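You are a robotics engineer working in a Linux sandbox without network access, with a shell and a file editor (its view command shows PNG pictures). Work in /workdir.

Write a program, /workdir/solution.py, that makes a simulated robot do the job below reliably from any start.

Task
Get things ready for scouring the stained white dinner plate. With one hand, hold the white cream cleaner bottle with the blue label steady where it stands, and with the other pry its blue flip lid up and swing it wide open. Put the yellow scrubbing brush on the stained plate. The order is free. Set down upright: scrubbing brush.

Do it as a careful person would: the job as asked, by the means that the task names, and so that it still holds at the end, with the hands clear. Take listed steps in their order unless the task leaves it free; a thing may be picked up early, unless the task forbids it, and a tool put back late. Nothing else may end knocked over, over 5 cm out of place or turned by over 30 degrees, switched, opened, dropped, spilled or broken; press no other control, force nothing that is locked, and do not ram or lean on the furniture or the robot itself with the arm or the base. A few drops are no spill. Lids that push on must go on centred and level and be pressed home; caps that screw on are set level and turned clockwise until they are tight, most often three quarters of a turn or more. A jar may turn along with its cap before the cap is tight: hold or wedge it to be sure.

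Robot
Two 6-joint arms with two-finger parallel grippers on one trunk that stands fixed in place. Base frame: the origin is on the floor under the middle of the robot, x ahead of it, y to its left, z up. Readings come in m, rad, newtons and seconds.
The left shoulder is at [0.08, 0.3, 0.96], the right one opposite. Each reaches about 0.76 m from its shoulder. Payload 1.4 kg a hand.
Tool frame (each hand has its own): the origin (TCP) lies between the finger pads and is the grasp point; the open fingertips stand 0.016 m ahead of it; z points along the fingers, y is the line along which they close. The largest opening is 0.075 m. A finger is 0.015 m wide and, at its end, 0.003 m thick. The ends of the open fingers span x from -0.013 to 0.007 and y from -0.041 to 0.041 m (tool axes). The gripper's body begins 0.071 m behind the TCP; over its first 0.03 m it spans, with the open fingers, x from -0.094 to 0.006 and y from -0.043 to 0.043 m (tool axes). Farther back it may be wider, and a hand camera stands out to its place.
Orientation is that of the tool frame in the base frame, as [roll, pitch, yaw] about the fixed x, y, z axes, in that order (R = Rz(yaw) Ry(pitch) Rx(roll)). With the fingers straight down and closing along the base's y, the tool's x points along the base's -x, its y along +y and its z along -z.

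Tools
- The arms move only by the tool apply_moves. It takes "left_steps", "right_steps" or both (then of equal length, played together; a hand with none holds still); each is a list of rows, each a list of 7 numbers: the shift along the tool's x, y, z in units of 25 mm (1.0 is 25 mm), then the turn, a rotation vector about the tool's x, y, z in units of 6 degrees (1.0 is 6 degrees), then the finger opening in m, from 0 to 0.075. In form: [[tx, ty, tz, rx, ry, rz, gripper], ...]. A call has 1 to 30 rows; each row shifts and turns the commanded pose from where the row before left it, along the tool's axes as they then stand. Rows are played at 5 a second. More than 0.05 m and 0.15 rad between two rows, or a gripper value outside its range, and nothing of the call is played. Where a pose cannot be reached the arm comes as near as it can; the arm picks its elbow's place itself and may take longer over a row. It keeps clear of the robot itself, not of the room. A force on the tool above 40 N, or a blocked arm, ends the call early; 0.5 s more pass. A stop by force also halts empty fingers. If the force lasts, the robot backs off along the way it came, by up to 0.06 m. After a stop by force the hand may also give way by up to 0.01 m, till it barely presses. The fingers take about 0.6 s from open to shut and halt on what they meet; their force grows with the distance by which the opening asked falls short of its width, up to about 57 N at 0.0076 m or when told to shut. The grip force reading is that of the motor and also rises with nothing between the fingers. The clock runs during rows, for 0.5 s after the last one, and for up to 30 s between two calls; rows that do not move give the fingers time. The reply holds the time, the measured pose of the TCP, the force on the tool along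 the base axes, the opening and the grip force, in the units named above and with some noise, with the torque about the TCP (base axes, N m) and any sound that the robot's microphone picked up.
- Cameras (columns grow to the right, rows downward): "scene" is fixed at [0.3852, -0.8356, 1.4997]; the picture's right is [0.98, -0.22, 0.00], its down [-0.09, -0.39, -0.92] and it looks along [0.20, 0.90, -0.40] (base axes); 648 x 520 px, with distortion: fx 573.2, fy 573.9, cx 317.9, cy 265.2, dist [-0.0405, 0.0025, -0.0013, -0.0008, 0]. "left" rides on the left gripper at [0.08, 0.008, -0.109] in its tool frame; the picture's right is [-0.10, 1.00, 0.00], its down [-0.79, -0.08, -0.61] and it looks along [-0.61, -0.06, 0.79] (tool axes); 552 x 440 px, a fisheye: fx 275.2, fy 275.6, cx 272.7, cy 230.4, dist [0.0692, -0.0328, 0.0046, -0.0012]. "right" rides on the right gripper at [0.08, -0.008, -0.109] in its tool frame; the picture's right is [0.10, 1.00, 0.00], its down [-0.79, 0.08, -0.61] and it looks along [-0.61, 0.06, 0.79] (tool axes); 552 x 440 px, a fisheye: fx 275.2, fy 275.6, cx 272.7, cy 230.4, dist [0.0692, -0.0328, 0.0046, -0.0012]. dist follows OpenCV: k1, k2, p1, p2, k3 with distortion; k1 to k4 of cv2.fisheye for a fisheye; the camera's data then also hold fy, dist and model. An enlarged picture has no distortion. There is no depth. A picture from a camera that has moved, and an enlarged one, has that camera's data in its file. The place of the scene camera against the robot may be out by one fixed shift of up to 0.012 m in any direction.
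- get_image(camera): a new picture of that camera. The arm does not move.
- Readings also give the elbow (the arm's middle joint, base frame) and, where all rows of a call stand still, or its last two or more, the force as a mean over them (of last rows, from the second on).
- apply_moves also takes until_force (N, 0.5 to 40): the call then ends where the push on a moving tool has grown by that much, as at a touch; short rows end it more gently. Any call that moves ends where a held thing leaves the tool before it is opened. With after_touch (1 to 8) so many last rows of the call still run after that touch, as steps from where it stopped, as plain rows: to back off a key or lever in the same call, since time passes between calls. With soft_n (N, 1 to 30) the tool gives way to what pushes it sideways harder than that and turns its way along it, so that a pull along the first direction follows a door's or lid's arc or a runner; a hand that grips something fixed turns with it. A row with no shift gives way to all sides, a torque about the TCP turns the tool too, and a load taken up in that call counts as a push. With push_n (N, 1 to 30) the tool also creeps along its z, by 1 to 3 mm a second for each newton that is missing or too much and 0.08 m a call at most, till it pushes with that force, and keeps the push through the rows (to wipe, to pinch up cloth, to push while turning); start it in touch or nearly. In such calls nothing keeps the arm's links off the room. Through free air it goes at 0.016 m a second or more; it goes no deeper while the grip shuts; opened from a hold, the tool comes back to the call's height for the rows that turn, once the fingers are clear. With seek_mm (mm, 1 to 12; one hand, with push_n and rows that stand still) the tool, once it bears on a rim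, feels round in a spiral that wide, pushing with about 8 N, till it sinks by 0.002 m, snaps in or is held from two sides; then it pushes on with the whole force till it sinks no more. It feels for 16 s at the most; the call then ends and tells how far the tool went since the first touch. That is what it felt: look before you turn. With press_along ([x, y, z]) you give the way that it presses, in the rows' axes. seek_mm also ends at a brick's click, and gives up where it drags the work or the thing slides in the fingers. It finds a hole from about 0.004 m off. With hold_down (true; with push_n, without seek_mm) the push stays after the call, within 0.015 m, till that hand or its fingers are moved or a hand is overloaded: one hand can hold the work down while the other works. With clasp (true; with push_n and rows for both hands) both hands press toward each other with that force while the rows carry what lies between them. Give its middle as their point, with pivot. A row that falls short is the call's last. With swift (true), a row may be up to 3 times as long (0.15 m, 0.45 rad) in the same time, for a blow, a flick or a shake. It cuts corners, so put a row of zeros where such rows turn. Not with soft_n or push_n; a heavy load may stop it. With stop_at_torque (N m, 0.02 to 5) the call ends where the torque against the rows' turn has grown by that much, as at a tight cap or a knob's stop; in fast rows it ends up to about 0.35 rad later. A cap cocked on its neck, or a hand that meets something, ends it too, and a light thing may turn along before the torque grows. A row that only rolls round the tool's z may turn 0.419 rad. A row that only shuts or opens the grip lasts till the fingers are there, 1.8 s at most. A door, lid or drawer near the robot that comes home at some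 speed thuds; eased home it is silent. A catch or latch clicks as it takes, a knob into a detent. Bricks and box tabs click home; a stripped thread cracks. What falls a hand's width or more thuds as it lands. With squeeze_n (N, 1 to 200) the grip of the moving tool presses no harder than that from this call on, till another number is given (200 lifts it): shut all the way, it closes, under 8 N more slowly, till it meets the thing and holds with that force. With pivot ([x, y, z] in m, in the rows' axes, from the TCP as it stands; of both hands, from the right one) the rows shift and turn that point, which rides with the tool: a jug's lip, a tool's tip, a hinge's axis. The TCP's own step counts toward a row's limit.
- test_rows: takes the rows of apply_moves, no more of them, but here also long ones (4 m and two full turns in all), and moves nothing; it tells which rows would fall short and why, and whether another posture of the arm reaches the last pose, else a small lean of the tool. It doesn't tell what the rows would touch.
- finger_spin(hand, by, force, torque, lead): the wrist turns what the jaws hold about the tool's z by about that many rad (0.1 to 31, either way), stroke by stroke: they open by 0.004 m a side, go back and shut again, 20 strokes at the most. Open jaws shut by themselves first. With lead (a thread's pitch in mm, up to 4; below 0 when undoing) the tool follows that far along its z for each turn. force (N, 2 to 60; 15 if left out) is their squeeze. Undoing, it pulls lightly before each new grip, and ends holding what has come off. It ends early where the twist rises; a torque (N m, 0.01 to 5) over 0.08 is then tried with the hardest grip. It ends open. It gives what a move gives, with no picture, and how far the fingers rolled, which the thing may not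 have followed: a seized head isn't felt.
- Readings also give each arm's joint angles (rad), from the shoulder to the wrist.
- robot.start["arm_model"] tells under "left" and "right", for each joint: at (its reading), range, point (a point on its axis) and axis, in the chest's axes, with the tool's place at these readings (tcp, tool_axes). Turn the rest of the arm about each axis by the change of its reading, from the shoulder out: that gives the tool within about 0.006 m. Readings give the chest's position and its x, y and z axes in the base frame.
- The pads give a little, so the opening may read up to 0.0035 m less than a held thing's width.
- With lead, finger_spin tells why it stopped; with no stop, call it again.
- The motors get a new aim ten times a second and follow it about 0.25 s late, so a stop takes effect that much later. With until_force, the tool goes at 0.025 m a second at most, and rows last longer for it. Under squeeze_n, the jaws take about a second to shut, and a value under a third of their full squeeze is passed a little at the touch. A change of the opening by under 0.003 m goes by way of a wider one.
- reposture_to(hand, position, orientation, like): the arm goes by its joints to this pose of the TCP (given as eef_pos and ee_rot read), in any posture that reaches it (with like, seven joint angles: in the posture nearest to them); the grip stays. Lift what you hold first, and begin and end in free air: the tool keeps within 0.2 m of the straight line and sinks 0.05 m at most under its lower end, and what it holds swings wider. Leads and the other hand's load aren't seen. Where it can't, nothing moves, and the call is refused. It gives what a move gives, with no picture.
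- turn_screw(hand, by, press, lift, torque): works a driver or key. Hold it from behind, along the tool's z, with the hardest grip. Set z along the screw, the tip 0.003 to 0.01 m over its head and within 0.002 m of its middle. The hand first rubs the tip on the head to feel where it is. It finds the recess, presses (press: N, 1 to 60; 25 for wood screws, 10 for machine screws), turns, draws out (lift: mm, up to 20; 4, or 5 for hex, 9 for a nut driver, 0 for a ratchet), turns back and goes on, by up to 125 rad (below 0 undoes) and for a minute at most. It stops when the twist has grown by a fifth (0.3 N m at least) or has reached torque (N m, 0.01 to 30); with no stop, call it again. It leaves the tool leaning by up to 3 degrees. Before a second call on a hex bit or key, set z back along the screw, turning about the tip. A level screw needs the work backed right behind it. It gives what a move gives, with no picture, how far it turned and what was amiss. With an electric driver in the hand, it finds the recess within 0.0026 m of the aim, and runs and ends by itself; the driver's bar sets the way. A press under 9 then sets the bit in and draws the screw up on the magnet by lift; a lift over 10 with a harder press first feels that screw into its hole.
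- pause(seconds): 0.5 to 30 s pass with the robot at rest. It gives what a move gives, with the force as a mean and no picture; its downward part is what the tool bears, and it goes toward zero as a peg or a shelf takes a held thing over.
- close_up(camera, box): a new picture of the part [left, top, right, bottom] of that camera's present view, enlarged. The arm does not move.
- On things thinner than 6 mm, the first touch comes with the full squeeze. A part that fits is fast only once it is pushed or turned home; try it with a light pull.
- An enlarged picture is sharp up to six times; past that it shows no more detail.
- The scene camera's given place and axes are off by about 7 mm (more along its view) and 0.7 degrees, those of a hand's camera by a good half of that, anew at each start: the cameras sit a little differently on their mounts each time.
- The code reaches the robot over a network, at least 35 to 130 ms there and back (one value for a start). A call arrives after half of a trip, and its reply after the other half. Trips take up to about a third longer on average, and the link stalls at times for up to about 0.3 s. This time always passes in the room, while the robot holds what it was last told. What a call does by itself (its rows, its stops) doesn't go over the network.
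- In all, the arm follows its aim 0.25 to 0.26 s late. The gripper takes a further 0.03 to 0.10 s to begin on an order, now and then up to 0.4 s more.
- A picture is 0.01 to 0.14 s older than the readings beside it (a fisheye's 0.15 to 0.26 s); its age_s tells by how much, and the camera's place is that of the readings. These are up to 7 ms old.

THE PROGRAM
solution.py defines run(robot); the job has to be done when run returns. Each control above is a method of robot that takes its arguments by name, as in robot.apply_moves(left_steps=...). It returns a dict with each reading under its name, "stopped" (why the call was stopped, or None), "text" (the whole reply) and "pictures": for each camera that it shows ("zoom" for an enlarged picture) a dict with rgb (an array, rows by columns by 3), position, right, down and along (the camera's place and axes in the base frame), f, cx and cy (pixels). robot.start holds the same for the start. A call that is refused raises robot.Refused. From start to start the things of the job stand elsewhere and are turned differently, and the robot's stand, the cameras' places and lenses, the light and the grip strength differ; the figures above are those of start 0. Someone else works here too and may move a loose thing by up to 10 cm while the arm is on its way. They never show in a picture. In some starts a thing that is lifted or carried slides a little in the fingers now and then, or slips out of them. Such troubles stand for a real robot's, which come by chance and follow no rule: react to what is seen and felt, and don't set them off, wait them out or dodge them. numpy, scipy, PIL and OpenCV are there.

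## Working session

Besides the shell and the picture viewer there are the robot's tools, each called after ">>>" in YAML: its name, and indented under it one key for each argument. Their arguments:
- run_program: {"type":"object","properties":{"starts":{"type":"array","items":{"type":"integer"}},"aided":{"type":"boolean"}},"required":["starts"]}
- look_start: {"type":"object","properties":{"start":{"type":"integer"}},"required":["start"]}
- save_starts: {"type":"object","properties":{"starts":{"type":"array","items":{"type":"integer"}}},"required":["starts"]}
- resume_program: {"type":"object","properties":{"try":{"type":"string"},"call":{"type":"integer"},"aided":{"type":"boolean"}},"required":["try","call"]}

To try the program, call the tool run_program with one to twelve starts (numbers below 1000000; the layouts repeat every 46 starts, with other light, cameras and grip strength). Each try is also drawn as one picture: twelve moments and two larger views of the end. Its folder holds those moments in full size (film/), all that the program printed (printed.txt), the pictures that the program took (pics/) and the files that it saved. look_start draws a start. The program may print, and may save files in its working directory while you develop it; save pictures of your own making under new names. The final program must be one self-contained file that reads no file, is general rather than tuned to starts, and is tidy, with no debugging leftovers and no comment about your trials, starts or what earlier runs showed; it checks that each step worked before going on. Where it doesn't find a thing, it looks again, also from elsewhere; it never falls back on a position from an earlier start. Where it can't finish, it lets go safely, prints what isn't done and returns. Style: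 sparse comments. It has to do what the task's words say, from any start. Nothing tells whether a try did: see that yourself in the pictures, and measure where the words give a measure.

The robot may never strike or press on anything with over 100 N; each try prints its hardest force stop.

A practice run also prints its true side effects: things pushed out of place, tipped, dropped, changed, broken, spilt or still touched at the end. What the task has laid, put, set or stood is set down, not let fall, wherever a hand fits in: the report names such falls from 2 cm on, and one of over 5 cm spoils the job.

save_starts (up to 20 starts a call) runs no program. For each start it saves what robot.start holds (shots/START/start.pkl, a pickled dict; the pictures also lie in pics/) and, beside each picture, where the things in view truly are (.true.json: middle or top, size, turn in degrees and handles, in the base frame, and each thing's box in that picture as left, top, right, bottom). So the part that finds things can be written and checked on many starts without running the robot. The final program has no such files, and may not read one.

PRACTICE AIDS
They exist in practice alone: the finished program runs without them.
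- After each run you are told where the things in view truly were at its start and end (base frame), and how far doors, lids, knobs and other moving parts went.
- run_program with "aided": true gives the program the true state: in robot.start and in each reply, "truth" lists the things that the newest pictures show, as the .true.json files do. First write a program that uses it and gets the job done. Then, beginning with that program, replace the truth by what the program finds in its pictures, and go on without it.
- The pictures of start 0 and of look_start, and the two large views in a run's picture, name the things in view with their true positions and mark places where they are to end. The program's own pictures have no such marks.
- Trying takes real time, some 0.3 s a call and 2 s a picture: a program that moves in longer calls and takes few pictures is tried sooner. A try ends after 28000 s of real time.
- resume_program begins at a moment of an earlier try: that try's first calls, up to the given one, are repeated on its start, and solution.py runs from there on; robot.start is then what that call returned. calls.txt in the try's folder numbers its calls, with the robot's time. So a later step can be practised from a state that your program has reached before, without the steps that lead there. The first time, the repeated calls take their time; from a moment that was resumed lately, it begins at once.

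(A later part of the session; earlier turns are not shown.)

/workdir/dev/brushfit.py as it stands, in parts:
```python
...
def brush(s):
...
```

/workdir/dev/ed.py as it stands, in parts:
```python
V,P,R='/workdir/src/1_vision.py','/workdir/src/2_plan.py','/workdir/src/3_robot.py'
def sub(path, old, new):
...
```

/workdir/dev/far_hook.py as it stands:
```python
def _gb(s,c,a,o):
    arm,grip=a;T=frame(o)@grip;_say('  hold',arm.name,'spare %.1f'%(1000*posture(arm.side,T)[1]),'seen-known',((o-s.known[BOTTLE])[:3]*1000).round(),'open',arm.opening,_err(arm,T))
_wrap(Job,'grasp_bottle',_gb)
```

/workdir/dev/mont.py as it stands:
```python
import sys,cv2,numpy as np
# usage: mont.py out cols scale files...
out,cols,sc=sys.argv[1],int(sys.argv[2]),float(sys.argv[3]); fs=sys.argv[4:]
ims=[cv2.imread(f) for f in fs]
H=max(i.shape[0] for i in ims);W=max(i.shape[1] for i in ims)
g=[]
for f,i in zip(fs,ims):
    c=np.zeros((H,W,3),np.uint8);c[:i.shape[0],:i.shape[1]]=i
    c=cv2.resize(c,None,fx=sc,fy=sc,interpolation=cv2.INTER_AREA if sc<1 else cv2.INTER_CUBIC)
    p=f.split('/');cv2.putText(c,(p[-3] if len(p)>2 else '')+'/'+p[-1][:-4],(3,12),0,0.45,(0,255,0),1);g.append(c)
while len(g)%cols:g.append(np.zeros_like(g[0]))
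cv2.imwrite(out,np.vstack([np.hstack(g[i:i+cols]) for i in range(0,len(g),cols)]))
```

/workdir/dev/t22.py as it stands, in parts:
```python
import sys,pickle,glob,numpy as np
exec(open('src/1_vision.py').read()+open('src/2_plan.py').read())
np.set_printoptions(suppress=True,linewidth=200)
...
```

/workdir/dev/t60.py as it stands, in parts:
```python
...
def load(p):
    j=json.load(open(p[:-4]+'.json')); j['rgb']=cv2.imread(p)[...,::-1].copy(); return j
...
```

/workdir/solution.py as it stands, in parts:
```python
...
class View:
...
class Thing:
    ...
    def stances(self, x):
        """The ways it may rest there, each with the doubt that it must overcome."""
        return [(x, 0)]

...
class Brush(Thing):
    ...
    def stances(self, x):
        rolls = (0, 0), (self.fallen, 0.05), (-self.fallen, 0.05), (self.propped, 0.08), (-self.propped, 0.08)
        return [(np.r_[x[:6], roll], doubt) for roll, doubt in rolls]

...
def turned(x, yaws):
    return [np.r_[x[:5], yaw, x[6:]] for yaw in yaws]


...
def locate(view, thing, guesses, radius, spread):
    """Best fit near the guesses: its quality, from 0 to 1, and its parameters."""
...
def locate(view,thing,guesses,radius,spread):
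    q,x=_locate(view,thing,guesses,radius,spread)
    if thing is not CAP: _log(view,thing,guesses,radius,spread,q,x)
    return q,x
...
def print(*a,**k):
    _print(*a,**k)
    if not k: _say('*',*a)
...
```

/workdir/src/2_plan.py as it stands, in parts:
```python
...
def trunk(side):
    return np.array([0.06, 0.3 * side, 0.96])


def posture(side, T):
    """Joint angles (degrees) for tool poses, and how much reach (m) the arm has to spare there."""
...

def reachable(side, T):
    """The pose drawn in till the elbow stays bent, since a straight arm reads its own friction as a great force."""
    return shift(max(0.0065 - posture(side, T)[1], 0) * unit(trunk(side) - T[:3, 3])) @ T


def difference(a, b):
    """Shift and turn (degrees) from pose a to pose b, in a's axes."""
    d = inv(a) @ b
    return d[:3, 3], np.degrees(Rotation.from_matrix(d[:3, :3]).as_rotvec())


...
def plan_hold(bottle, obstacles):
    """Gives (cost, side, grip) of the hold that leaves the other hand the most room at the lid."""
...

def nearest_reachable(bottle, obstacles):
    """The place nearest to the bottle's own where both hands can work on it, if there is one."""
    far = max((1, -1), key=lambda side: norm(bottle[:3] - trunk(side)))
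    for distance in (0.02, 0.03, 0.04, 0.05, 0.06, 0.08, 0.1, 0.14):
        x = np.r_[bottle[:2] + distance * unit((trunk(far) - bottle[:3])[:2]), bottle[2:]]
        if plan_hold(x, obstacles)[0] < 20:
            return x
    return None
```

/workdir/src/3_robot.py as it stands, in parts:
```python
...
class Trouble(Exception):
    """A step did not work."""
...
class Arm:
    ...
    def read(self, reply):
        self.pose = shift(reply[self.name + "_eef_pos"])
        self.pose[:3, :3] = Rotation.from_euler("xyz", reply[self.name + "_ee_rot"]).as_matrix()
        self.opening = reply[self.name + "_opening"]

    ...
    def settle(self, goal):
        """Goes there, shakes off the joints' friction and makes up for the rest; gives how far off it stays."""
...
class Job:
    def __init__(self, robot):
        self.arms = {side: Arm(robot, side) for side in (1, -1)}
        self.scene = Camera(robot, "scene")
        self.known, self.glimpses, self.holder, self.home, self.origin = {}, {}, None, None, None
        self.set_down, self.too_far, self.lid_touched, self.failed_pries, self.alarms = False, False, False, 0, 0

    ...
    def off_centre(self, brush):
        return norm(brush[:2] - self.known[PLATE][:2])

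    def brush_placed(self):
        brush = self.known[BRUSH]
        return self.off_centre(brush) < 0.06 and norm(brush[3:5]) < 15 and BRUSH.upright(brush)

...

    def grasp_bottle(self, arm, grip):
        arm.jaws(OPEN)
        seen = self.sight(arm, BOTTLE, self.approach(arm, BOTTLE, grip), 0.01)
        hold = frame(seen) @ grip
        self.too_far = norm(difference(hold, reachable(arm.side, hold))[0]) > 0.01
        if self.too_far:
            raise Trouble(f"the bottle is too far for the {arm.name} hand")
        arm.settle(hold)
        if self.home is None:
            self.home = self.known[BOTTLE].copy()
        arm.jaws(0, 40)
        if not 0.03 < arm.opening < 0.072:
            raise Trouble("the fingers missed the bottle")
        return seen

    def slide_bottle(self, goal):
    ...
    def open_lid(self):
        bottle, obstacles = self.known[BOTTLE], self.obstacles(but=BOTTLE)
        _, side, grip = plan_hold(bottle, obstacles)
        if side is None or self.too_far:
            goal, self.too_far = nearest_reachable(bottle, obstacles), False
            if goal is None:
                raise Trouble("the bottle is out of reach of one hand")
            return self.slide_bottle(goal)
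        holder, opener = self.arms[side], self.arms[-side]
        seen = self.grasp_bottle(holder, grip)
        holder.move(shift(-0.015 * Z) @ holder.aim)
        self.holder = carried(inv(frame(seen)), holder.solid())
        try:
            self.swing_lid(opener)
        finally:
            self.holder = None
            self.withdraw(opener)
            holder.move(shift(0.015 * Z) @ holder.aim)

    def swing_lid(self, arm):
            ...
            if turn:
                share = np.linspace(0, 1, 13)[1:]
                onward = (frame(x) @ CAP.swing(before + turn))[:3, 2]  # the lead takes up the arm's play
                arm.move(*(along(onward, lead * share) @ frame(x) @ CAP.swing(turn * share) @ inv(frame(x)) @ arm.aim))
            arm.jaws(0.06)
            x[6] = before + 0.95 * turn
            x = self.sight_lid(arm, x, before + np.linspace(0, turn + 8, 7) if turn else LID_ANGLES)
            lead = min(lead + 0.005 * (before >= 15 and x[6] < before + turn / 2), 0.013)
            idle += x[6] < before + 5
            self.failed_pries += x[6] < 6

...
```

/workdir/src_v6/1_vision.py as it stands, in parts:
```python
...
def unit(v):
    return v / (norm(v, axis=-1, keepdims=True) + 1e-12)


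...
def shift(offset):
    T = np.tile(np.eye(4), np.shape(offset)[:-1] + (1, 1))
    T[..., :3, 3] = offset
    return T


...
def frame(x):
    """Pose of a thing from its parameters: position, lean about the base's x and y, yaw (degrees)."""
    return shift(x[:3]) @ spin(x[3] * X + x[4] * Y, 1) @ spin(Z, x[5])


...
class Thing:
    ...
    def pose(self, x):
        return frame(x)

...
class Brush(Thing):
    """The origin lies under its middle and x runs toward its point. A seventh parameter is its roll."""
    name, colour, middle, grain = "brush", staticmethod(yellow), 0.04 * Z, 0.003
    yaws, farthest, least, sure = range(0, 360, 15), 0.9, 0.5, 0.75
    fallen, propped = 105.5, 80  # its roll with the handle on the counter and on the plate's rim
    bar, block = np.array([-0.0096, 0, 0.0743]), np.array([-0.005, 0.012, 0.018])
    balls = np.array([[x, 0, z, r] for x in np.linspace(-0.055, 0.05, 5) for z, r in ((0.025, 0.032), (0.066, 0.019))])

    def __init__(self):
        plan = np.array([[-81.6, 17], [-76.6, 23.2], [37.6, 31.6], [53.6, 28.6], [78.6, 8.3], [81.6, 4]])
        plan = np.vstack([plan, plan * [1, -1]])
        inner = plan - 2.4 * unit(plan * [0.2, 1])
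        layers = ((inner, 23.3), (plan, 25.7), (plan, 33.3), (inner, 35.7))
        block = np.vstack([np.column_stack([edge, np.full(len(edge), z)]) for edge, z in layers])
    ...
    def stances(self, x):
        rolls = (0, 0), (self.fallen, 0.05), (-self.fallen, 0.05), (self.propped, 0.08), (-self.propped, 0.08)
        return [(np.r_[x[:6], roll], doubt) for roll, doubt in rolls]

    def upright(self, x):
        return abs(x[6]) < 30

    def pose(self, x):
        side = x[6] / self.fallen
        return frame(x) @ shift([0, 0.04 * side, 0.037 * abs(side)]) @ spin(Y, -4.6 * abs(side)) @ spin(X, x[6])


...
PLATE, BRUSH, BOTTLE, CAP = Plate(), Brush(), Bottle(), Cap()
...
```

View /workdir/runs/065_start861/film.png

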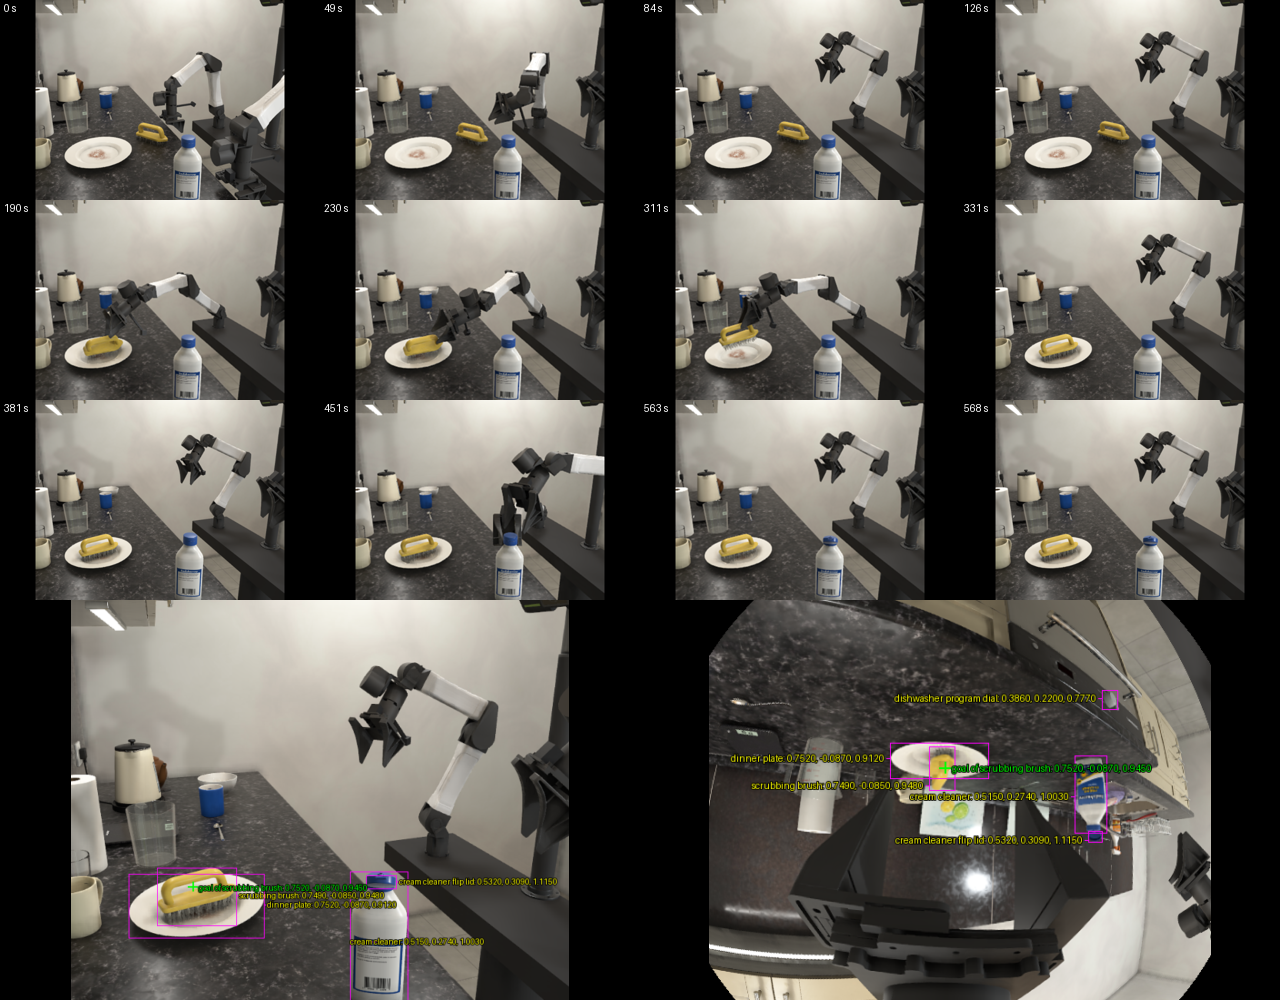

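```bash
cd /workdir && ls runs/063_start792/pics/*.png | xargs -n1 basename | head -40 | tr '\n' ' '; python dev/mont.py dev/m.png 5 0.55 $(ls runs/063_start792/pics/*zoom.png | awk -F/ '{n=substr($4,1,3)+0; if(n>=90 && n<=160) print}')
```

```text
000_left.png 000_right.png 000_scene.png 004_left.png 005_zoom.png 010_right.png 011_zoom.png 014_scene.png 015_zoom.png 016_scene.png 017_zoom.png 018_scene.png 019_zoom.png 023_zoom.png 026_zoom.png 027_zoom.png 035_zoom.png 039_zoom.png 067_zoom.png 068_zoom.png 086_scene.png 087_zoom.png 088_scene.png 089_zoom.png 090_scene.png 091_zoom.png 095_zoom.png 097_zoom.png 098_zoom.png 107_zoom.png 113_zoom.png 122_scene.png 123_zoom.png 124_scene.png 125_zoom.png 126_scene.png 127_zoom.png 130_zoom.png 133_zoom.png 134_zoom.png xargs: basename: terminated by signal 13
```

View /workdir/dev/m.png

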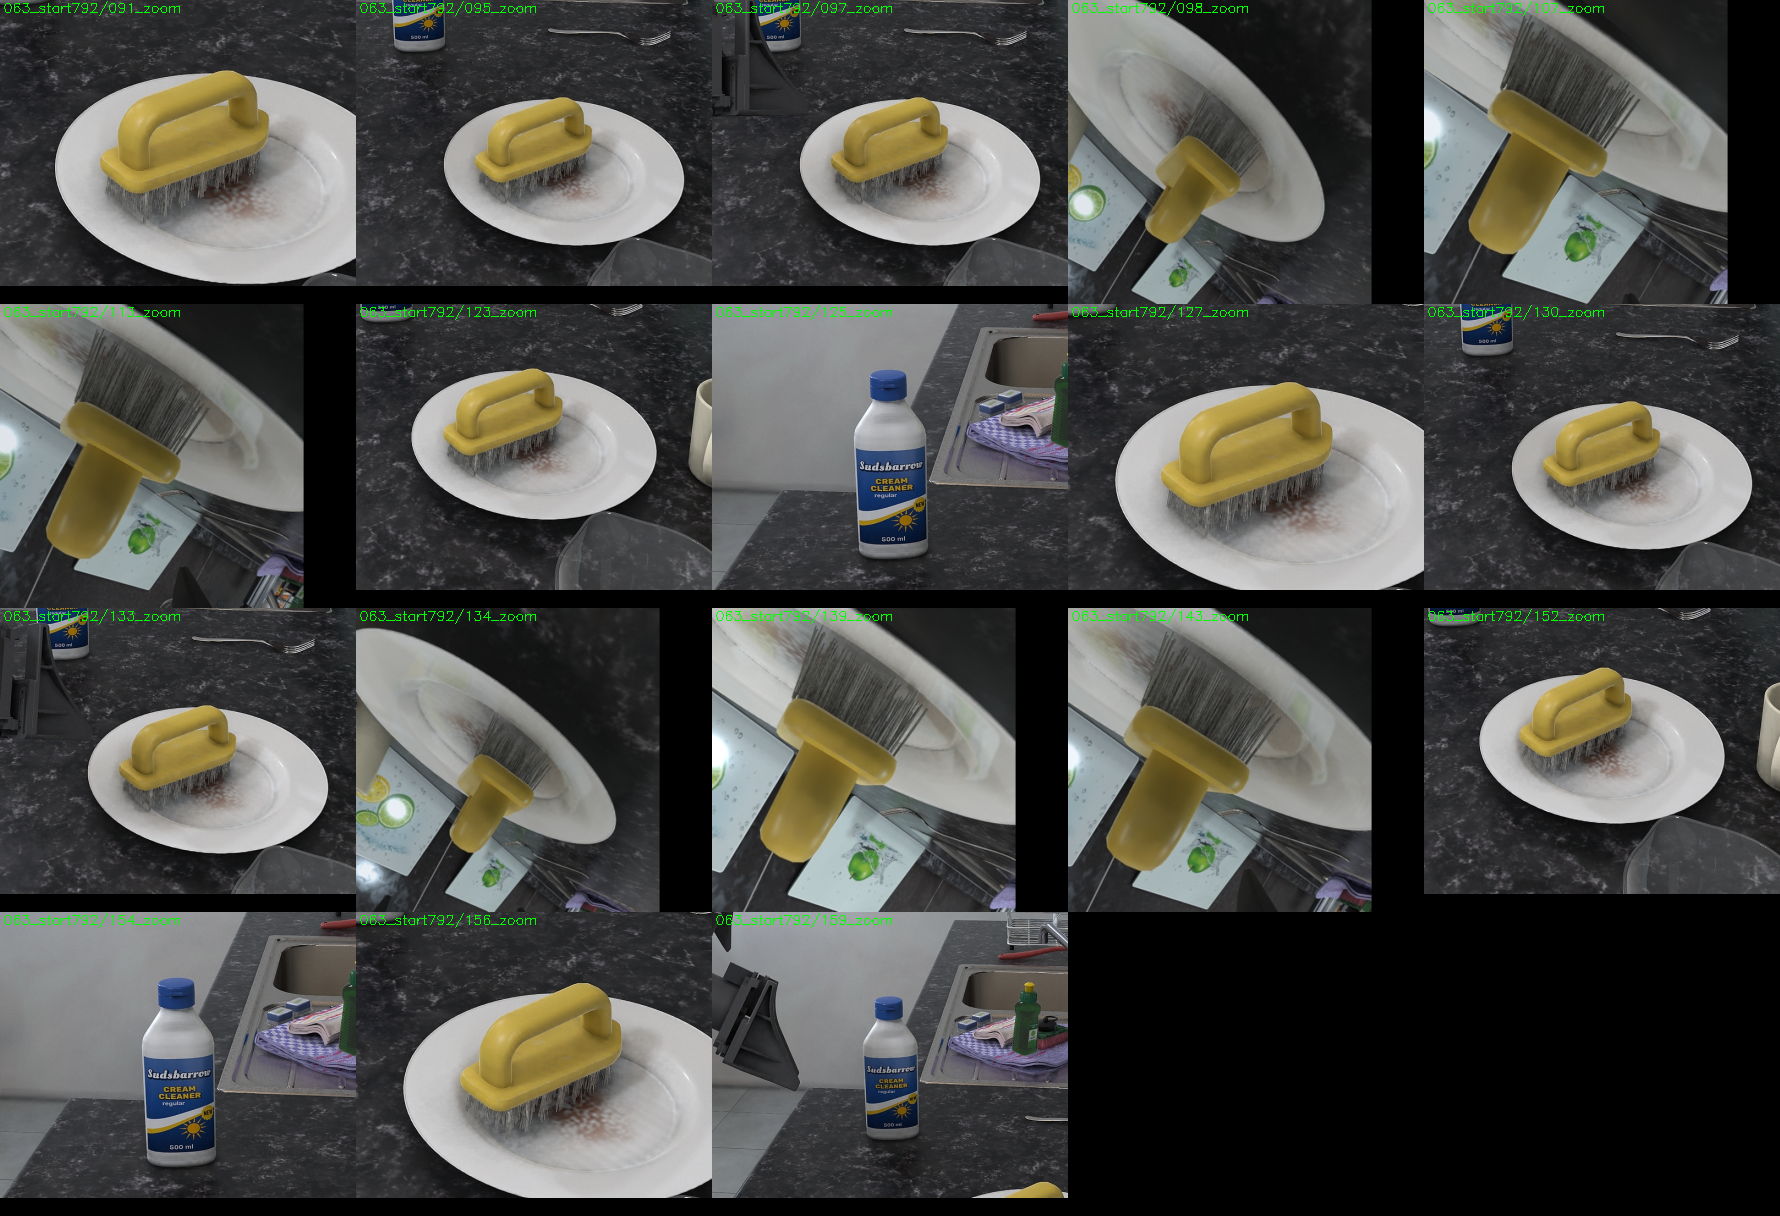

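```bash
cd /workdir && python - <<'E'
p='src/2_plan.py';s=open(p).read()
a=s.index('def nearest_reachable');b=s.index('    return None\n',a)+len('    return None\n')
s=s[:a]+'''def nearest_hold(bottle, obstacles, least):
    """Gives (place, side, grip) for the nearest place, at least so far off, where both hands can work on the bottle."""
    far = max((1, -1), key=lambda side: norm(bottle[:3] - trunk(side)))
    for distance in (0, 0.01, 0.02, 0.03, 0.04, 0.05, 0.06, 0.08, 0.1, 0.14):
        if distance >= least:
            place = np.r_[bottle[:2] + distance * unit((trunk(far) - bottle[:3])[:2]), bottle[2:]]
            cost, side, grip = plan_hold(place, obstacles)
            if side and (cost < 20 or not distance):
                return place, side, grip
    return None, None, None
'''+s[b:]
old=s[s.index('def reachable(side, T):'):s.index('def difference(a, b):')]
s=s.replace(old,'''def shortfall(side, T):
    """How far a pose lies beyond the reach of a bent arm; a straight one reads its own friction as a great force."""
    return max(0.0065 - posture(side, T)[1], 0)


def reachable(side, T):
    return shift(shortfall(side, T) * unit(trunk(side) - T[:3, 3])) @ T


''')
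open(p,'w').write(s)

p='src/3_robot.py';s=open(p).read()
old=s[s.index('        _, side, grip = plan_hold(bottle, obstacles)\n'):s.index('        holder, opener = self.arms[side], self.arms[-side]')]
s=s.replace(old,'''        short, self.short = self.short, 0.0
        place, side, grip = nearest_hold(bottle, obstacles, short)
        if side is None:
            raise Trouble("the bottle is out of reach of one hand")
        if short or norm(place - bottle) > 0.025:  # less may be the fixed camera's error, so the hand tries first
            return self.slide_bottle(place)
''')
old=s[s.index('        hold = frame(seen) @ grip\n'):s.index('        if self.home is None:\n            self.home = self.known[BOTTLE].copy()')]
s=s.replace(old,'''        self.check_reach(arm, frame(seen) @ grip)
        arm.settle(frame(seen) @ grip)
''')
s=s.replace('''    def grasp_bottle(self, arm, grip):''','''    def check_reach(self, arm, pose):
        if shortfall(arm.side, pose) > 0.01:
            self.short = shortfall(arm.side, pose)
            raise Trouble(f"the bottle is too far for the {arm.name} hand")

    def grasp_bottle(self, arm, grip):''')
s=s.replace('''            idle += x[6] < before + 5
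''','''            if x[6] < before + 5:
                idle += 1
                self.check_reach(arm, pinch)
''')
s=s.replace("self.set_down, self.too_far, self.lid_touched, self.failed_pries, self.alarms = False, False, False, 0, 0","self.set_down, self.lid_touched, self.failed_pries, self.alarms, self.short = False, False, 0, 0, 0.0")
s=s.replace("return self.off_centre(brush) < 0.06 and norm(brush[3:5]) < 15 and BRUSH.upright(brush)","return self.off_centre(brush) < 0.06 and BRUSH.pose(brush)[2, 2] > np.cos(np.radians(15))")
open(p,'w').write(s)

p='src/1_vision.py';s=open(p).read()
old=s[s.index("    fallen, propped = 105.5, 80"):s.index("    bar, block = ")]
s=s.replace(old,"    fallen, propped, leaning = 105.5, 80, 25  # its roll: handle on the counter, on the plate's rim, in the air\n")
old=s[s.index("        rolls = (0, 0), (self.fallen"):s.index("    def upright")]
s=s.replace(old,'''        rolls = (self.fallen, 0.05), (self.propped, 0.08), (self.leaning, 0.08)
        return [(np.r_[x[:6], 0], 0)] + [(np.r_[x[:6], way * roll], doubt) for roll, doubt in rolls for way in (1, -1)]

''')
open(p,'w').write(s)
E
bash dev/build.sh final; diff dev/final_v6.py solution.py; awk 'length>120' solution.py; cat dev/refit.py | head -30; ls runs/065_start861/pics | head -90 | tr '\n' ' '
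```

```text
307c307
<     fallen, propped = 105.5, 80  # its roll with the handle on the counter and on the plate's rim
---
>     fallen, propped, leaning = 105.5, 80, 25  # its roll: handle on the counter, on the plate's rim, in the air
326,327c326,327
<         rolls = (0, 0), (self.fallen, 0.05), (-self.fallen, 0.05), (self.propped, 0.08), (-self.propped, 0.08)
<         return [(np.r_[x[:6], roll], doubt) for roll, doubt in rolls]
---
>         rolls = (self.fallen, 0.05), (self.propped, 0.08), (self.leaning, 0.08)
>         return [(np.r_[x[:6], 0], 0)] + [(np.r_[x[:6], way * roll], doubt) for roll, doubt in rolls for way in (1, -1)]
561a562,566
> def shortfall(side, T):
>     """How far a pose lies beyond the reach of a bent arm; a straight one reads its own friction as a great force."""
>     return max(0.0065 - posture(side, T)[1], 0)
> 
> 
563,564c568
<     """The pose drawn in till the elbow stays bent, since a straight arm reads its own friction as a great force."""
<     return shift(max(0.0065 - posture(side, T)[1], 0) * unit(trunk(side) - T[:3, 3])) @ T
---
>     return shift(shortfall(side, T) * unit(trunk(side) - T[:3, 3])) @ T
748,749c752,753
< def nearest_reachable(bottle, obstacles, to_beat):
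<     """The place nearest to the bottle's own where both hands can work on it with ease, if it is worth the move."""
---
> def nearest_hold(bottle, obstacles, least):
>     """Gives (place, side, grip) for the nearest place, at least so far off, where both hands can work on the bottle."""
751,758c755,761
<     best = to_beat, None
<     for distance in (0.02, 0.035, 0.05, 0.07, 0.1, 0.14):
<         x = np.r_[bottle[:2] + distance * unit((trunk(far) - bottle[:3])[:2]), bottle[2:]]
<         penalty = 4 + 150 * distance
<         if penalty < best[0]:
<             cost, side, _ = plan_hold(x, obstacles)
<             best = (cost + penalty, x) if side and cost + penalty < best[0] else best
<     return best[1]
---
>     for distance in (0, 0.01, 0.02, 0.03, 0.04, 0.05, 0.06, 0.08, 0.1, 0.14):
>         if distance >= least:
>             place = np.r_[bottle[:2] + distance * unit((trunk(far) - bottle[:3])[:2]), bottle[2:]]
>             cost, side, grip = plan_hold(place, obstacles)
>             if side and (cost < 20 or not distance):
>                 return place, side, grip
>     return None, None, None
891c894
<         self.set_down, self.lid_touched, self.failed_pries, self.alarms = False, False, 0, 0
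---
>         self.set_down, self.lid_touched, self.failed_pries, self.alarms, self.short = False, False, 0, 0, 0.0
1029c1032
<         return self.off_centre(brush) < 0.06 and norm(brush[3:5]) < 15 and BRUSH.upright(brush)
---
>         return self.off_centre(brush) < 0.06 and BRUSH.pose(brush)[2, 2] > np.cos(np.radians(15))
1104a1108,1112
>     def check_reach(self, arm, pose):
>         if shortfall(arm.side, pose) > 0.01:
>             self.short = shortfall(arm.side, pose)
>             raise Trouble(f"the bottle is too far for the {arm.name} hand")
> 
1107a1116
>         self.check_reach(arm, frame(seen) @ grip)
1129,1133c1138,1139
<         cost, side, grip = plan_hold(bottle, obstacles)
<         if side is None or (cost > 12 and self.home is None):
<             goal = nearest_reachable(bottle, obstacles, cost if side else np.inf)
<             if goal is not None:
<                 return self.slide_bottle(goal)
---
>         short, self.short = self.short, 0.0
>         place, side, grip = nearest_hold(bottle, obstacles, short)
1135a1142,1143
>         if short or norm(place - bottle) > 0.025:  # less may be the fixed camera's error, so the hand tries first
>             return self.slide_bottle(place)
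1176c1184,1186
<             idle += x[6] < before + 5
---
>             if x[6] < before + 5:
>                 idle += 1
>                 self.check_reach(arm, pinch)
1203c1213
<                  (self.lid_open, self.open_lid, 5),
---
>                  (self.lid_open, self.open_lid, 7),
from util import *
def getfit(d,n):
    dd,name,guesses,radius,spread,q,x,t=pickle.load(open(f'{d}/fit{n:02d}.pkl','rb'))
    v=View.__new__(View);v.__dict__.update(dd);v.rgb=v.rgb.astype(np.float32);v.clear=np.float32(dd.get('clear',np.ones(v.rgb.shape[:2])))
    return v,dict(Cap=CAP,Bottle=BOTTLE,Brush=BRUSH,Plate=PLATE)[name],guesses,radius,spread,q,x,t
def f(x): return '-' if x is None else '[%.1f %.1f %.1f|%.1f %.1f %.1f'%(*x[:3]*1000,*x[3:6])+('|%.0f]'%x[6] if len(x)>6 else ']')
if __name__=='__main__':
    d=sys.argv[1] if '/' in sys.argv[1] else sorted(glob.glob('runs/*_start'+sys.argv[1]))[-1];ims=[]
    for n in map(int,sys.argv[2:]):
        v,th,g,r,sp,q0,x0,t=getfit(d,n);q,x=locate(v,th,g,r,sp);print(n,th.name,'%.2f'%q0,f(x0),'-> %.2f'%q,f(x),f(t));ims.append(overlay(v,th,x))
    sheet(ims,4,(400,320),sys.argv[2:])
000_left.json 000_left.png 000_right.json 000_right.png 000_scene.json 000_scene.png 004_left.json 004_left.png 005_zoom.json 005_zoom.png 010_right.json 010_right.png 011_zoom.json 011_zoom.png 014_scene.json 014_scene.png 015_zoom.json 015_zoom.png 016_scene.json 016_scene.png 017_zoom.json 017_zoom.png 018_scene.json 018_scene.png 019_zoom.json 019_zoom.png 023_zoom.json 023_zoom.png 026_zoom.json 026_zoom.png 027_zoom.json 027_zoom.png 033_zoom.json 033_zoom.png 039_zoom.json 039_zoom.png 054_scene.json 054_scene.png 055_zoom.json 055_zoom.png 056_scene.json 056_scene.png 057_zoom.json 057_zoom.png 058_scene.json 058_scene.png 059_zoom.json 059_zoom.png 063_zoom.json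 063_zoom.png 065_zoom.json 065_zoom.png 066_zoom.json 066_zoom.png 072_zoom.json 072_zoom.png 076_zoom.json 076_zoom.png 087_scene.json 087_scene.png 088_zoom.json 088_zoom.png 089_scene.json 089_scene.png 090_zoom.json 090_zoom.png 091_scene.json 091_scene.png 092_zoom.json 092_zoom.png 096_zoom.json 096_zoom.png 098_zoom.json 098_zoom.png 099_zoom.json 099_zoom.png 105_zoom.json 105_zoom.png 111_zoom.json 111_zoom.png 132_zoom.json 132_zoom.png 133_zoom.json 133_zoom.png 147_scene.json 147_scene.png 148_zoom.json 148_zoom.png 149_scene.json 149_scene.png 
```

```bash
cd /workdir && cat > dev/t62.py <<'E'
import sys,glob,pickle,numpy as np
sys.dont_write_bytecode=True
sys.path[:0]=['/workdir']
from solution import *
from multiprocessing import Pool
def f(x): return '-' if x is None else '[%.0f %.0f %.0f|%.1f %.1f %.1f'%(*x[:3]*1000,*x[3:6])+('|%.0f]'%x[6] if len(x)>6 else ']')
def one(p):
    dd,name,guesses,radius,spread,q,x,t=pickle.load(open(p,'rb'))
    if name!='Brush' or radius!=0.04 or guesses[0][6]!=0 or q>0.8 or t is None: return None
    v=View.__new__(View);v.__dict__.update(dd);v.rgb=v.rgb.astype(np.float32);v.clear=np.float32(dd.get('clear',np.ones(v.rgb.shape[:2])))
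    x=guesses[0];best=(0,None);qs=[]
    for y,doubt in BRUSH.stances(x):
        quality,y=locate(v,BRUSH,turned(y,BRUSH.yaws),0.04,spread)
        doubt+=0.01*max(norm(y[3:5])-10,0)+5*max(abs(y[2]-x[2])-2.5*spread[2],0);qs.append(round(quality-doubt,2))
        best=max(best,(quality-doubt,y),key=lambda i:i[0])
        if best[0]>0.8:break
    return f'{p} {[float(a) for a in qs]} -> {f(best[1])} true {f(t)}'
if __name__=='__main__':
    ps=sorted(glob.glob('runs/0[56]*/fit*.pkl'));print(len(ps))
    with Pool(6) as P:
        for o in P.imap(one,ps,8):
            if o: print(o,flush=True)
E
OMP_NUM_THREADS=1 OPENBLAS_NUM_THREADS=1 timeout 570 python dev/t62.py 2>&1 | cut -c1-220 | tail -80
```

```text
runs/052_start46/fit35.pkl [0.46, 0.57, 0.5, 0.35, 0.33, 0.4, 0.47] -> [511 -131 913|-2.0 -0.6 106.3|105] true [511 -113 879|106.0 0.0 108.0]
runs/052_start46/fit351.pkl [0.44, 0.57, 0.5, 0.36, 0.34, 0.44, 0.47] -> [512 -131 913|-2.0 -0.6 106.4|105] true [511 -113 879|106.0 0.0 108.0]
runs/052_start46/fit356.pkl [0.28, 0.24, 0.26, 0.16, 0.15, 0.17, 0.16] -> [583 113 836|5.1 -0.7 129.8|-0] true [511 -113 879|106.0 0.0 108.0]
runs/052_start46/fit361.pkl [0.49, 0.71, 0.49, 0.55, 0.67, 0.48, 0.56] -> [518 -110 911|-3.8 -1.7 111.2|105] true [511 -113 879|106.0 0.0 108.0]
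runs/052_start46/fit366.pkl [0.53, 0.7, 0.5, 0.57, 0.67, 0.47, 0.57] -> [517 -111 911|-4.2 -1.5 110.8|105] true [511 -113 879|106.0 0.0 108.0]
runs/052_start46/fit398.pkl [0.46, 0.6, 0.56, 0.31, 0.34, 0.49, 0.46] -> [498 -118 900|-2.2 0.3 107.5|106] true [511 -113 879|106.0 0.0 108.0]
runs/052_start46/fit40.pkl [0.41, 0.58, 0.5, 0.36, 0.34, 0.42, 0.44] -> [511 -131 913|-2.0 -0.6 106.3|105] true [511 -113 879|106.0 0.0 108.0]
runs/052_start46/fit403.pkl [0.47, 0.59, 0.55, 0.35, 0.33, 0.5, 0.48] -> [498 -119 901|-2.3 0.3 107.5|106] true [511 -113 879|106.0 0.0 108.0]
runs/052_start46/fit408.pkl [0.44, 0.58, 0.53, 0.35, 0.33, 0.39, 0.54] -> [513 -129 914|-2.0 -0.6 106.4|105] true [511 -113 879|106.0 0.0 108.0]
runs/052_start46/fit413.pkl [0.43, 0.58, 0.51, 0.4, 0.34, 0.39, 0.5] -> [513 -129 913|-2.0 -0.7 106.5|105] true [511 -113 879|106.0 0.0 108.0]
runs/052_start46/fit418.pkl [0.41, 0.59, 0.53, 0.41, 0.4, 0.47, 0.53] -> [572 -197 877|-3.0 -0.3 106.0|106] true [511 -113 879|106.0 0.0 108.0]
runs/052_start46/fit423.pkl [0.26, 0.24, 0.26, 0.16, 0.21, 0.17, 0.17] -> [577 110 837|-0.7 2.9 130.5|0] true [511 -113 879|106.0 0.0 108.0]
runs/052_start46/fit428.pkl [0.48, 0.69, 0.49, 0.56, 0.67, 0.45, 0.55] -> [519 -112 910|-3.9 -1.9 111.0|105] true [511 -113 879|106.0 0.0 108.0]
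runs/052_start46/fit433.pkl [0.51, 0.7, 0.49, 0.56, 0.66, 0.46, 0.55] -> [518 -113 911|-4.1 -2.8 110.3|105] true [511 -113 879|106.0 0.0 108.0]
runs/052_start46/fit45.pkl [0.27, 0.24, 0.25, 0.15, 0.21, 0.16, 0.15] -> [582 113 836|5.3 -0.8 130.0|-0] true [511 -113 879|106.0 0.0 108.0]
runs/052_start46/fit50.pkl [0.49, 0.71, 0.49, 0.58, 0.66, 0.45, 0.57] -> [517 -109 911|-3.9 -2.1 110.9|105] true [511 -113 879|106.0 0.0 108.0]
runs/052_start46/fit55.pkl [0.53, 0.72, 0.52, 0.57, 0.68, 0.48, 0.57] -> [517 -109 912|-3.9 -2.5 110.8|105] true [511 -113 879|106.0 0.0 108.0]
runs/052_start46/fit62.pkl [0.48, 0.61, 0.57, 0.33, 0.32, 0.48, 0.47] -> [498 -119 900|-2.3 0.3 107.5|106] true [511 -113 879|106.0 0.0 108.0]
runs/052_start46/fit67.pkl [0.48, 0.59, 0.56, 0.34, 0.33, 0.49, 0.47] -> [498 -119 901|-2.3 0.3 107.5|106] true [511 -113 879|106.0 0.0 108.0]
runs/052_start46/fit72.pkl [0.42, 0.58, 0.5, 0.35, 0.39, 0.45, 0.49] -> [511 -130 914|-2.0 -0.6 106.3|105] true [511 -113 879|106.0 0.0 108.0]
runs/052_start46/fit77.pkl [0.41, 0.58, 0.5, 0.38, 0.28, 0.38, 0.48] -> [512 -131 913|-2.0 -0.6 106.4|105] true [511 -113 879|106.0 0.0 108.0]
runs/052_start46/fit82.pkl [0.28, 0.23, 0.27, 0.16, 0.19, 0.16, 0.14] -> [583 112 835|4.9 -0.7 129.8|-0] true [511 -113 879|106.0 0.0 108.0]
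runs/052_start46/fit87.pkl [0.51, 0.71, 0.5, 0.57, 0.66, 0.47, 0.56] -> [516 -110 912|-4.2 -2.4 110.4|105] true [511 -113 879|106.0 0.0 108.0]
runs/052_start46/fit92.pkl [0.49, 0.7, 0.5, 0.57, 0.66, 0.45, 0.57] -> [517 -109 911|-4.1 -1.1 111.4|106] true [511 -113 879|106.0 0.0 108.0]
runs/052_start46/fit99.pkl [0.48, 0.61, 0.57, 0.32, 0.34, 0.47, 0.46] -> [498 -118 900|-2.3 0.3 107.5|106] true [511 -113 879|106.0 0.0 108.0]
runs/053_start39/fit03.pkl [0.44, 0.65, 0.58, 0.4, 0.39, 0.45, 0.47] -> [537 -139 898|-0.4 -1.0 235.9|106] true [531 -137 879|106.0 0.0 -124.0]
runs/053_start39/fit08.pkl [0.57, 0.89] -> [555 -143 928|-1.4 -4.7 236.9|106] true [531 -137 879|106.0 0.0 -124.0]
runs/054_start210/fit08.pkl [0.56, 0.2, 0.33, 0.39, 0.46, 0.45, 0.5] -> [602 -43 912|16.7 1.9 302.7|0] true [605 -61 900|0.0 0.0 103.0]
runs/054_start210/fit16.pkl [0.56, 0.25, 0.46, 0.38, 0.36, 0.64, 0.61] -> [614 -89 904|0.9 -12.4 103.3|25] true [605 -61 900|0.0 0.0 103.0]
runs/054_start213/fit03.pkl [0.76, 0.51, 0.38, 0.5, 0.45, 0.53, 0.53] -> [387 -187 899|0.5 0.0 171.4|-0] true [384 -188 900|0.0 0.0 170.0]
runs/054_start216/fit11.pkl [0.75, 0.38, 0.5, 0.37, 0.54, 0.53, 0.57] -> [462 -249 894|1.1 -1.6 121.6|-0] true [461 -243 900|0.0 0.0 123.0]
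runs/054_start216/fit16.pkl [0.75, 0.51, 0.48, 0.37, 0.51, 0.56, 0.59] -> [462 -249 894|1.1 -1.6 121.6|-0] true [461 -243 900|0.0 0.0 123.0]
runs/054_start220/fit13.pkl [0.5, 0.31, 0.3, 0.23, 0.27, 0.33, 0.26] -> [825 -44 892|13.7 2.2 118.4|-0] true [752 -24 905|6.0 0.0 23.0]
runs/054_start220/fit18.pkl [0.5, 0.32, 0.31, 0.21, 0.27, 0.32, 0.47] -> [820 -40 894|13.5 2.1 117.0|-0] true [752 -24 905|6.0 0.0 23.0]
runs/054_start220/fit23.pkl [0.35, 0.26, 0.2, 0.17, 0.24, 0.26, 0.27] -> [759 -52 908|0.8 -3.2 233.5|0] true [752 -24 905|6.0 0.0 23.0]
runs/054_start220/fit28.pkl [0.4, 0.31, 0.29, 0.25, 0.22, 0.28, 0.42] -> [912 -117 854|10.3 4.3 124.8|-25] true [752 -24 905|6.0 0.0 23.0]
runs/054_start220/fit71.pkl [0.48, 0.31, 0.31, 0.2, 0.26, 0.32, 0.29] -> [819 -37 895|13.8 2.2 117.7|-0] true [752 -24 905|6.0 0.0 23.0]
runs/054_start220/fit76.pkl [0.44, 0.31, 0.3, 0.19, 0.27, 0.25, 0.42] -> [761 -40 909|-2.0 5.4 22.4|0] true [752 -24 905|6.0 0.0 23.0]
runs/054_start220/fit81.pkl [0.34, 0.27, 0.21, 0.19, 0.25, 0.24, 0.25] -> [765 -60 905|-0.7 -3.3 231.1|0] true [752 -24 905|6.0 0.0 23.0]
runs/054_start220/fit86.pkl [0.43, 0.32, 0.28, 0.26, 0.22, 0.28, 0.43] -> [855 -43 884|13.5 2.0 124.4|-25] true [752 -24 905|6.0 0.0 23.0]
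runs/055_start225/fit03.pkl [0.62, 0.39, 0.4, 0.3, 0.33, 0.28, 0.33] -> [640 -190 879|8.7 12.6 304.8|-0] true [612 -190 900|0.0 0.0 96.0]
runs/055_start225/fit17.pkl [0.12, 0.07, 0.05, 0.03, 0.01, 0.02, 0.05] -> [587 -182 896|6.5 3.9 318.0|0] true [548 -194 900|0.0 0.0 10.0]
runs/055_start225/fit32.pkl [0.61, 0.4, 0.37, 0.34, 0.37, 0.43, 0.45] -> [772 -180 907|3.0 14.7 159.6|0] true [787 -153 905|6.0 0.0 14.0]
runs/055_start225/fit37.pkl [0.59, 0.42, 0.37, 0.35, 0.38, 0.42, 0.45] -> [773 -187 904|3.0 13.0 164.0|0] true [787 -153 905|6.0 0.0 14.0]
runs/055_start225/fit42.pkl [0.76, 0.46, 0.47, 0.37, 0.42, 0.46, 0.55] -> [775 -161 904|0.9 6.9 11.1|0] true [787 -153 905|6.0 0.0 14.0]
runs/055_start225/fit76.pkl [0.59, 0.48, 0.38, 0.4, 0.43, 0.36, 0.37] -> [769 -164 912|2.3 14.3 344.2|-0] true [787 -153 905|6.0 0.0 14.0]
runs/055_start225/fit81.pkl [0.61, 0.44, 0.44, 0.36, 0.4, 0.39, 0.45] -> [794 -158 910|0.3 6.0 13.8|0] true [787 -153 905|6.0 0.0 14.0]
runs/055_start225/fit86.pkl [0.74, 0.45, 0.46, 0.43, 0.42, 0.46, 0.48] -> [779 -162 903|1.0 6.7 12.0|0] true [787 -153 905|6.0 0.0 14.0]
runs/055_start225/fit91.pkl [0.74, 0.47, 0.48, 0.43, 0.42, 0.53, 0.56] -> [778 -162 903|1.0 6.8 11.9|0] true [787 -153 905|6.0 0.0 14.0]
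runs/055_start225/fit96.pkl [0.64, 0.47, 0.42, 0.38, 0.37, 0.4, 0.48] -> [777 -215 890|10.8 6.6 308.5|0] true [787 -153 905|6.0 0.0 14.0]
runs/055_start229/fit45.pkl [0.75, 0.58, 0.58, 0.4, 0.4, 0.49, 0.52] -> [814 -169 934|-0.2 3.8 198.7|-0] true [809 -176 906|0.0 0.0 -173.0]
runs/059_start346/fit11.pkl [0.37, 0.53, 0.45, 0.43, 0.38, 0.32, 0.33] -> [604 -140 893|0.4 1.0 46.9|106] true [581 -120 879|106.0 0.0 44.0]
runs/059_start346/fit16.pkl [0.39, 0.52, 0.47, 0.41, 0.4, 0.33, 0.37] -> [604 -142 893|0.6 1.2 46.8|106] true [581 -120 879|106.0 0.0 44.0]
runs/059_start346/fit21.pkl [0.33, 0.53, 0.45, 0.42, 0.43, 0.3, 0.29] -> [604 -144 892|0.4 1.1 46.9|106] true [581 -120 879|106.0 0.0 44.0]
runs/059_start346/fit26.pkl [0.54, 0.48, 0.44, 0.48, 0.46, 0.32, 0.42] -> [633 -147 863|8.2 4.4 325.6|0] true [581 -120 879|106.0 0.0 44.0]
runs/059_start346/fit31.pkl [0.53, 0.83] -> [562 -144 895|-0.4 0.5 45.7|105] true [581 -120 879|106.0 0.0 44.0]
runs/059_start346/fit41.pkl [0.62, 0.41, 0.39, 0.3, 0.35, 0.42, 0.47] -> [580 -111 899|8.5 -11.3 254.9|0] true [531 -124 900|0.0 0.0 47.0]
runs/059_start346/fit46.pkl [0.63, 0.42, 0.59, 0.31, 0.35, 0.46, 0.49] -> [580 -112 898|8.7 -11.3 255.0|0] true [531 -124 900|0.0 0.0 47.0]
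runs/059_start346/fit51.pkl [0.71, 0.42, 0.57, 0.34, 0.36, 0.47, 0.48] -> [582 -194 869|7.8 -5.1 83.1|-0] true [531 -124 900|0.0 0.0 47.0]
runs/059_start465/fit03.pkl [0.76, 0.54, 0.54, 0.48, 0.48, 0.61, 0.49] -> [525 -57 897|5.7 -4.6 232.7|0] true [514 -81 900|0.0 0.0 -138.0]
runs/060_start465/fit03.pkl [0.76, 0.55, 0.54, 0.47, 0.48, 0.61, 0.5] -> [525 -57 897|5.6 -4.7 232.8|0] true [514 -81 900|0.0 0.0 -138.0]
runs/060_start465/fit15.pkl [0.32, 0.28, 0.26, 0.23, 0.23, 0.3, 0.36] -> [541 43 899|4.7 2.0 75.2|-25] true [469 -53 879|106.0 0.0 -162.0]
runs/060_start465/fit20.pkl [0.35, 0.43, 0.39, 0.3, 0.25, 0.27, 0.33] -> [515 -51 882|10.7 -9.9 69.6|105] true [469 -53 879|106.0 0.0 -162.0]
runs/060_start465/fit25.pkl [0.29, 0.47, 0.37, 0.24, 0.3, 0.32, 0.22] -> [466 -42 896|-1.3 -1.7 197.5|106] true [469 -53 879|106.0 0.0 -162.0]
runs/060_start465/fit30.pkl [0.28, 0.24, 0.22, 0.14, 0.2, 0.2, 0.25] -> [540 78 905|-0.3 -6.0 256.5|0] true [469 -53 879|106.0 0.0 -162.0]
runs/060_start465/fit35.pkl [0.18, 0.27, 0.26, 0.16, 0.15, 0.1, 0.1] -> [516 -60 858|-7.5 10.1 373.4|105] true [469 -53 879|106.0 0.0 -162.0]
runs/060_start465/fit40.pkl [0.53, 0.91] -> [452 -44 866|4.2 -3.2 191.7|105] true [469 -53 879|106.0 0.0 -162.0]
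runs/060_start465/fit50.pkl [0.6, 0.35, 0.3, 0.37, 0.36, 0.33, 0.38] -> [461 3 898|1.8 -0.1 187.5|-0] true [465 -12 900|0.0 0.0 -173.0]
runs/060_start465/fit55.pkl [0.6, 0.34, 0.31, 0.37, 0.35, 0.38, 0.38] -> [461 2 898|1.6 -0.1 187.4|-0] true [465 -12 900|0.0 0.0 -173.0]
runs/060_start465/fit60.pkl [0.43, 0.37, 0.3, 0.38, 0.29, 0.31, 0.34] -> [478 6 897|5.3 -0.2 7.0|0] true [465 -12 900|0.0 0.0 -173.0]
runs/060_start465/fit65.pkl [0.31, 0.19, 0.15, 0.12, 0.18, 0.33, 0.3] -> [488 49 909|-4.8 -3.9 10.3|25] true [465 -12 900|0.0 0.0 -173.0]
runs/060_start465/fit75.pkl [0.33, 0.31, 0.39, 0.41, 0.39, 0.28, 0.29] -> [504 -53 914|12.7 0.2 201.3|80] true [513 -77 900|0.0 0.0 -167.0]
runs/060_start465/fit83.pkl [0.64, 0.33, 0.51, 0.34, 0.43, 0.37, 0.39] -> [510 -62 898|1.8 -0.3 194.6|0] true [513 -77 900|0.0 0.0 -167.0]
runs/060_start465/fit88.pkl [0.68, 0.45, 0.49, 0.5, 0.41, 0.56, 0.46] -> [514 -65 896|2.8 -2.8 200.2|-0] true [513 -77 900|0.0 0.0 -167.0]
runs/060_start465/fit93.pkl [0.69, 0.44, 0.43, 0.52, 0.38, 0.54, 0.46] -> [542 -76 888|6.6 -7.8 36.5|0] true [513 -77 900|0.0 0.0 -167.0]
runs/060_start564/fit03.pkl [0.71, 0.54, 0.48, 0.48, 0.45, 0.51, 0.37] -> [517 -128 898|0.5 -0.7 216.8|-0] true [512 -130 900|0.0 0.0 -144.0]
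runs/060_start577/fit18.pkl [0.68, 0.49, 0.48, 0.43, 0.42, 0.55, 0.5] -> [569 -102 900|13.6 -8.4 254.0|0] true [554 -119 900|0.0 0.0 30.0]
runs/060_start577/fit23.pkl [0.68, 0.5, 0.49, 0.42, 0.42, 0.55, 0.5] -> [568 -101 901|13.7 -8.1 254.1|0] true [554 -119 900|0.0 0.0 30.0]
runs/065_start861/fit29.pkl [0.6, 0.69, 0.63, 0.65, 0.79, 0.88] -> [720 -68 903|-1.4 0.4 190.7|25] true [730 -73 902|27.0 0.0 -170.0]
runs/065_start953/fit03.pkl [0.77, 0.48, 0.5, 0.5, 0.55, 0.54, 0.58] -> [540 -159 903|6.7 0.7 296.3|0] true [506 -146 900|0.0 0.0 130.0]
```

```bash
cd /workdir && sed -i 's/(self.leaning, 0.08)/(self.leaning, 0.12)/' src/1_vision.py && bash dev/build.sh 0 dev/far_hook.py; python -c "
for l in (33,27,38,25,40,7,35,8): print(l,[l+46*k for k in range(22,25)])"
```

```text
33 [1045, 1091, 1137]
27 [1039, 1085, 1131]
38 [1050, 1096, 1142]
25 [1037, 1083, 1129]
40 [1052, 1098, 1144]
7 [1019, 1065, 1111]
35 [1047, 1093, 1139]
8 [1020, 1066, 1112]
```

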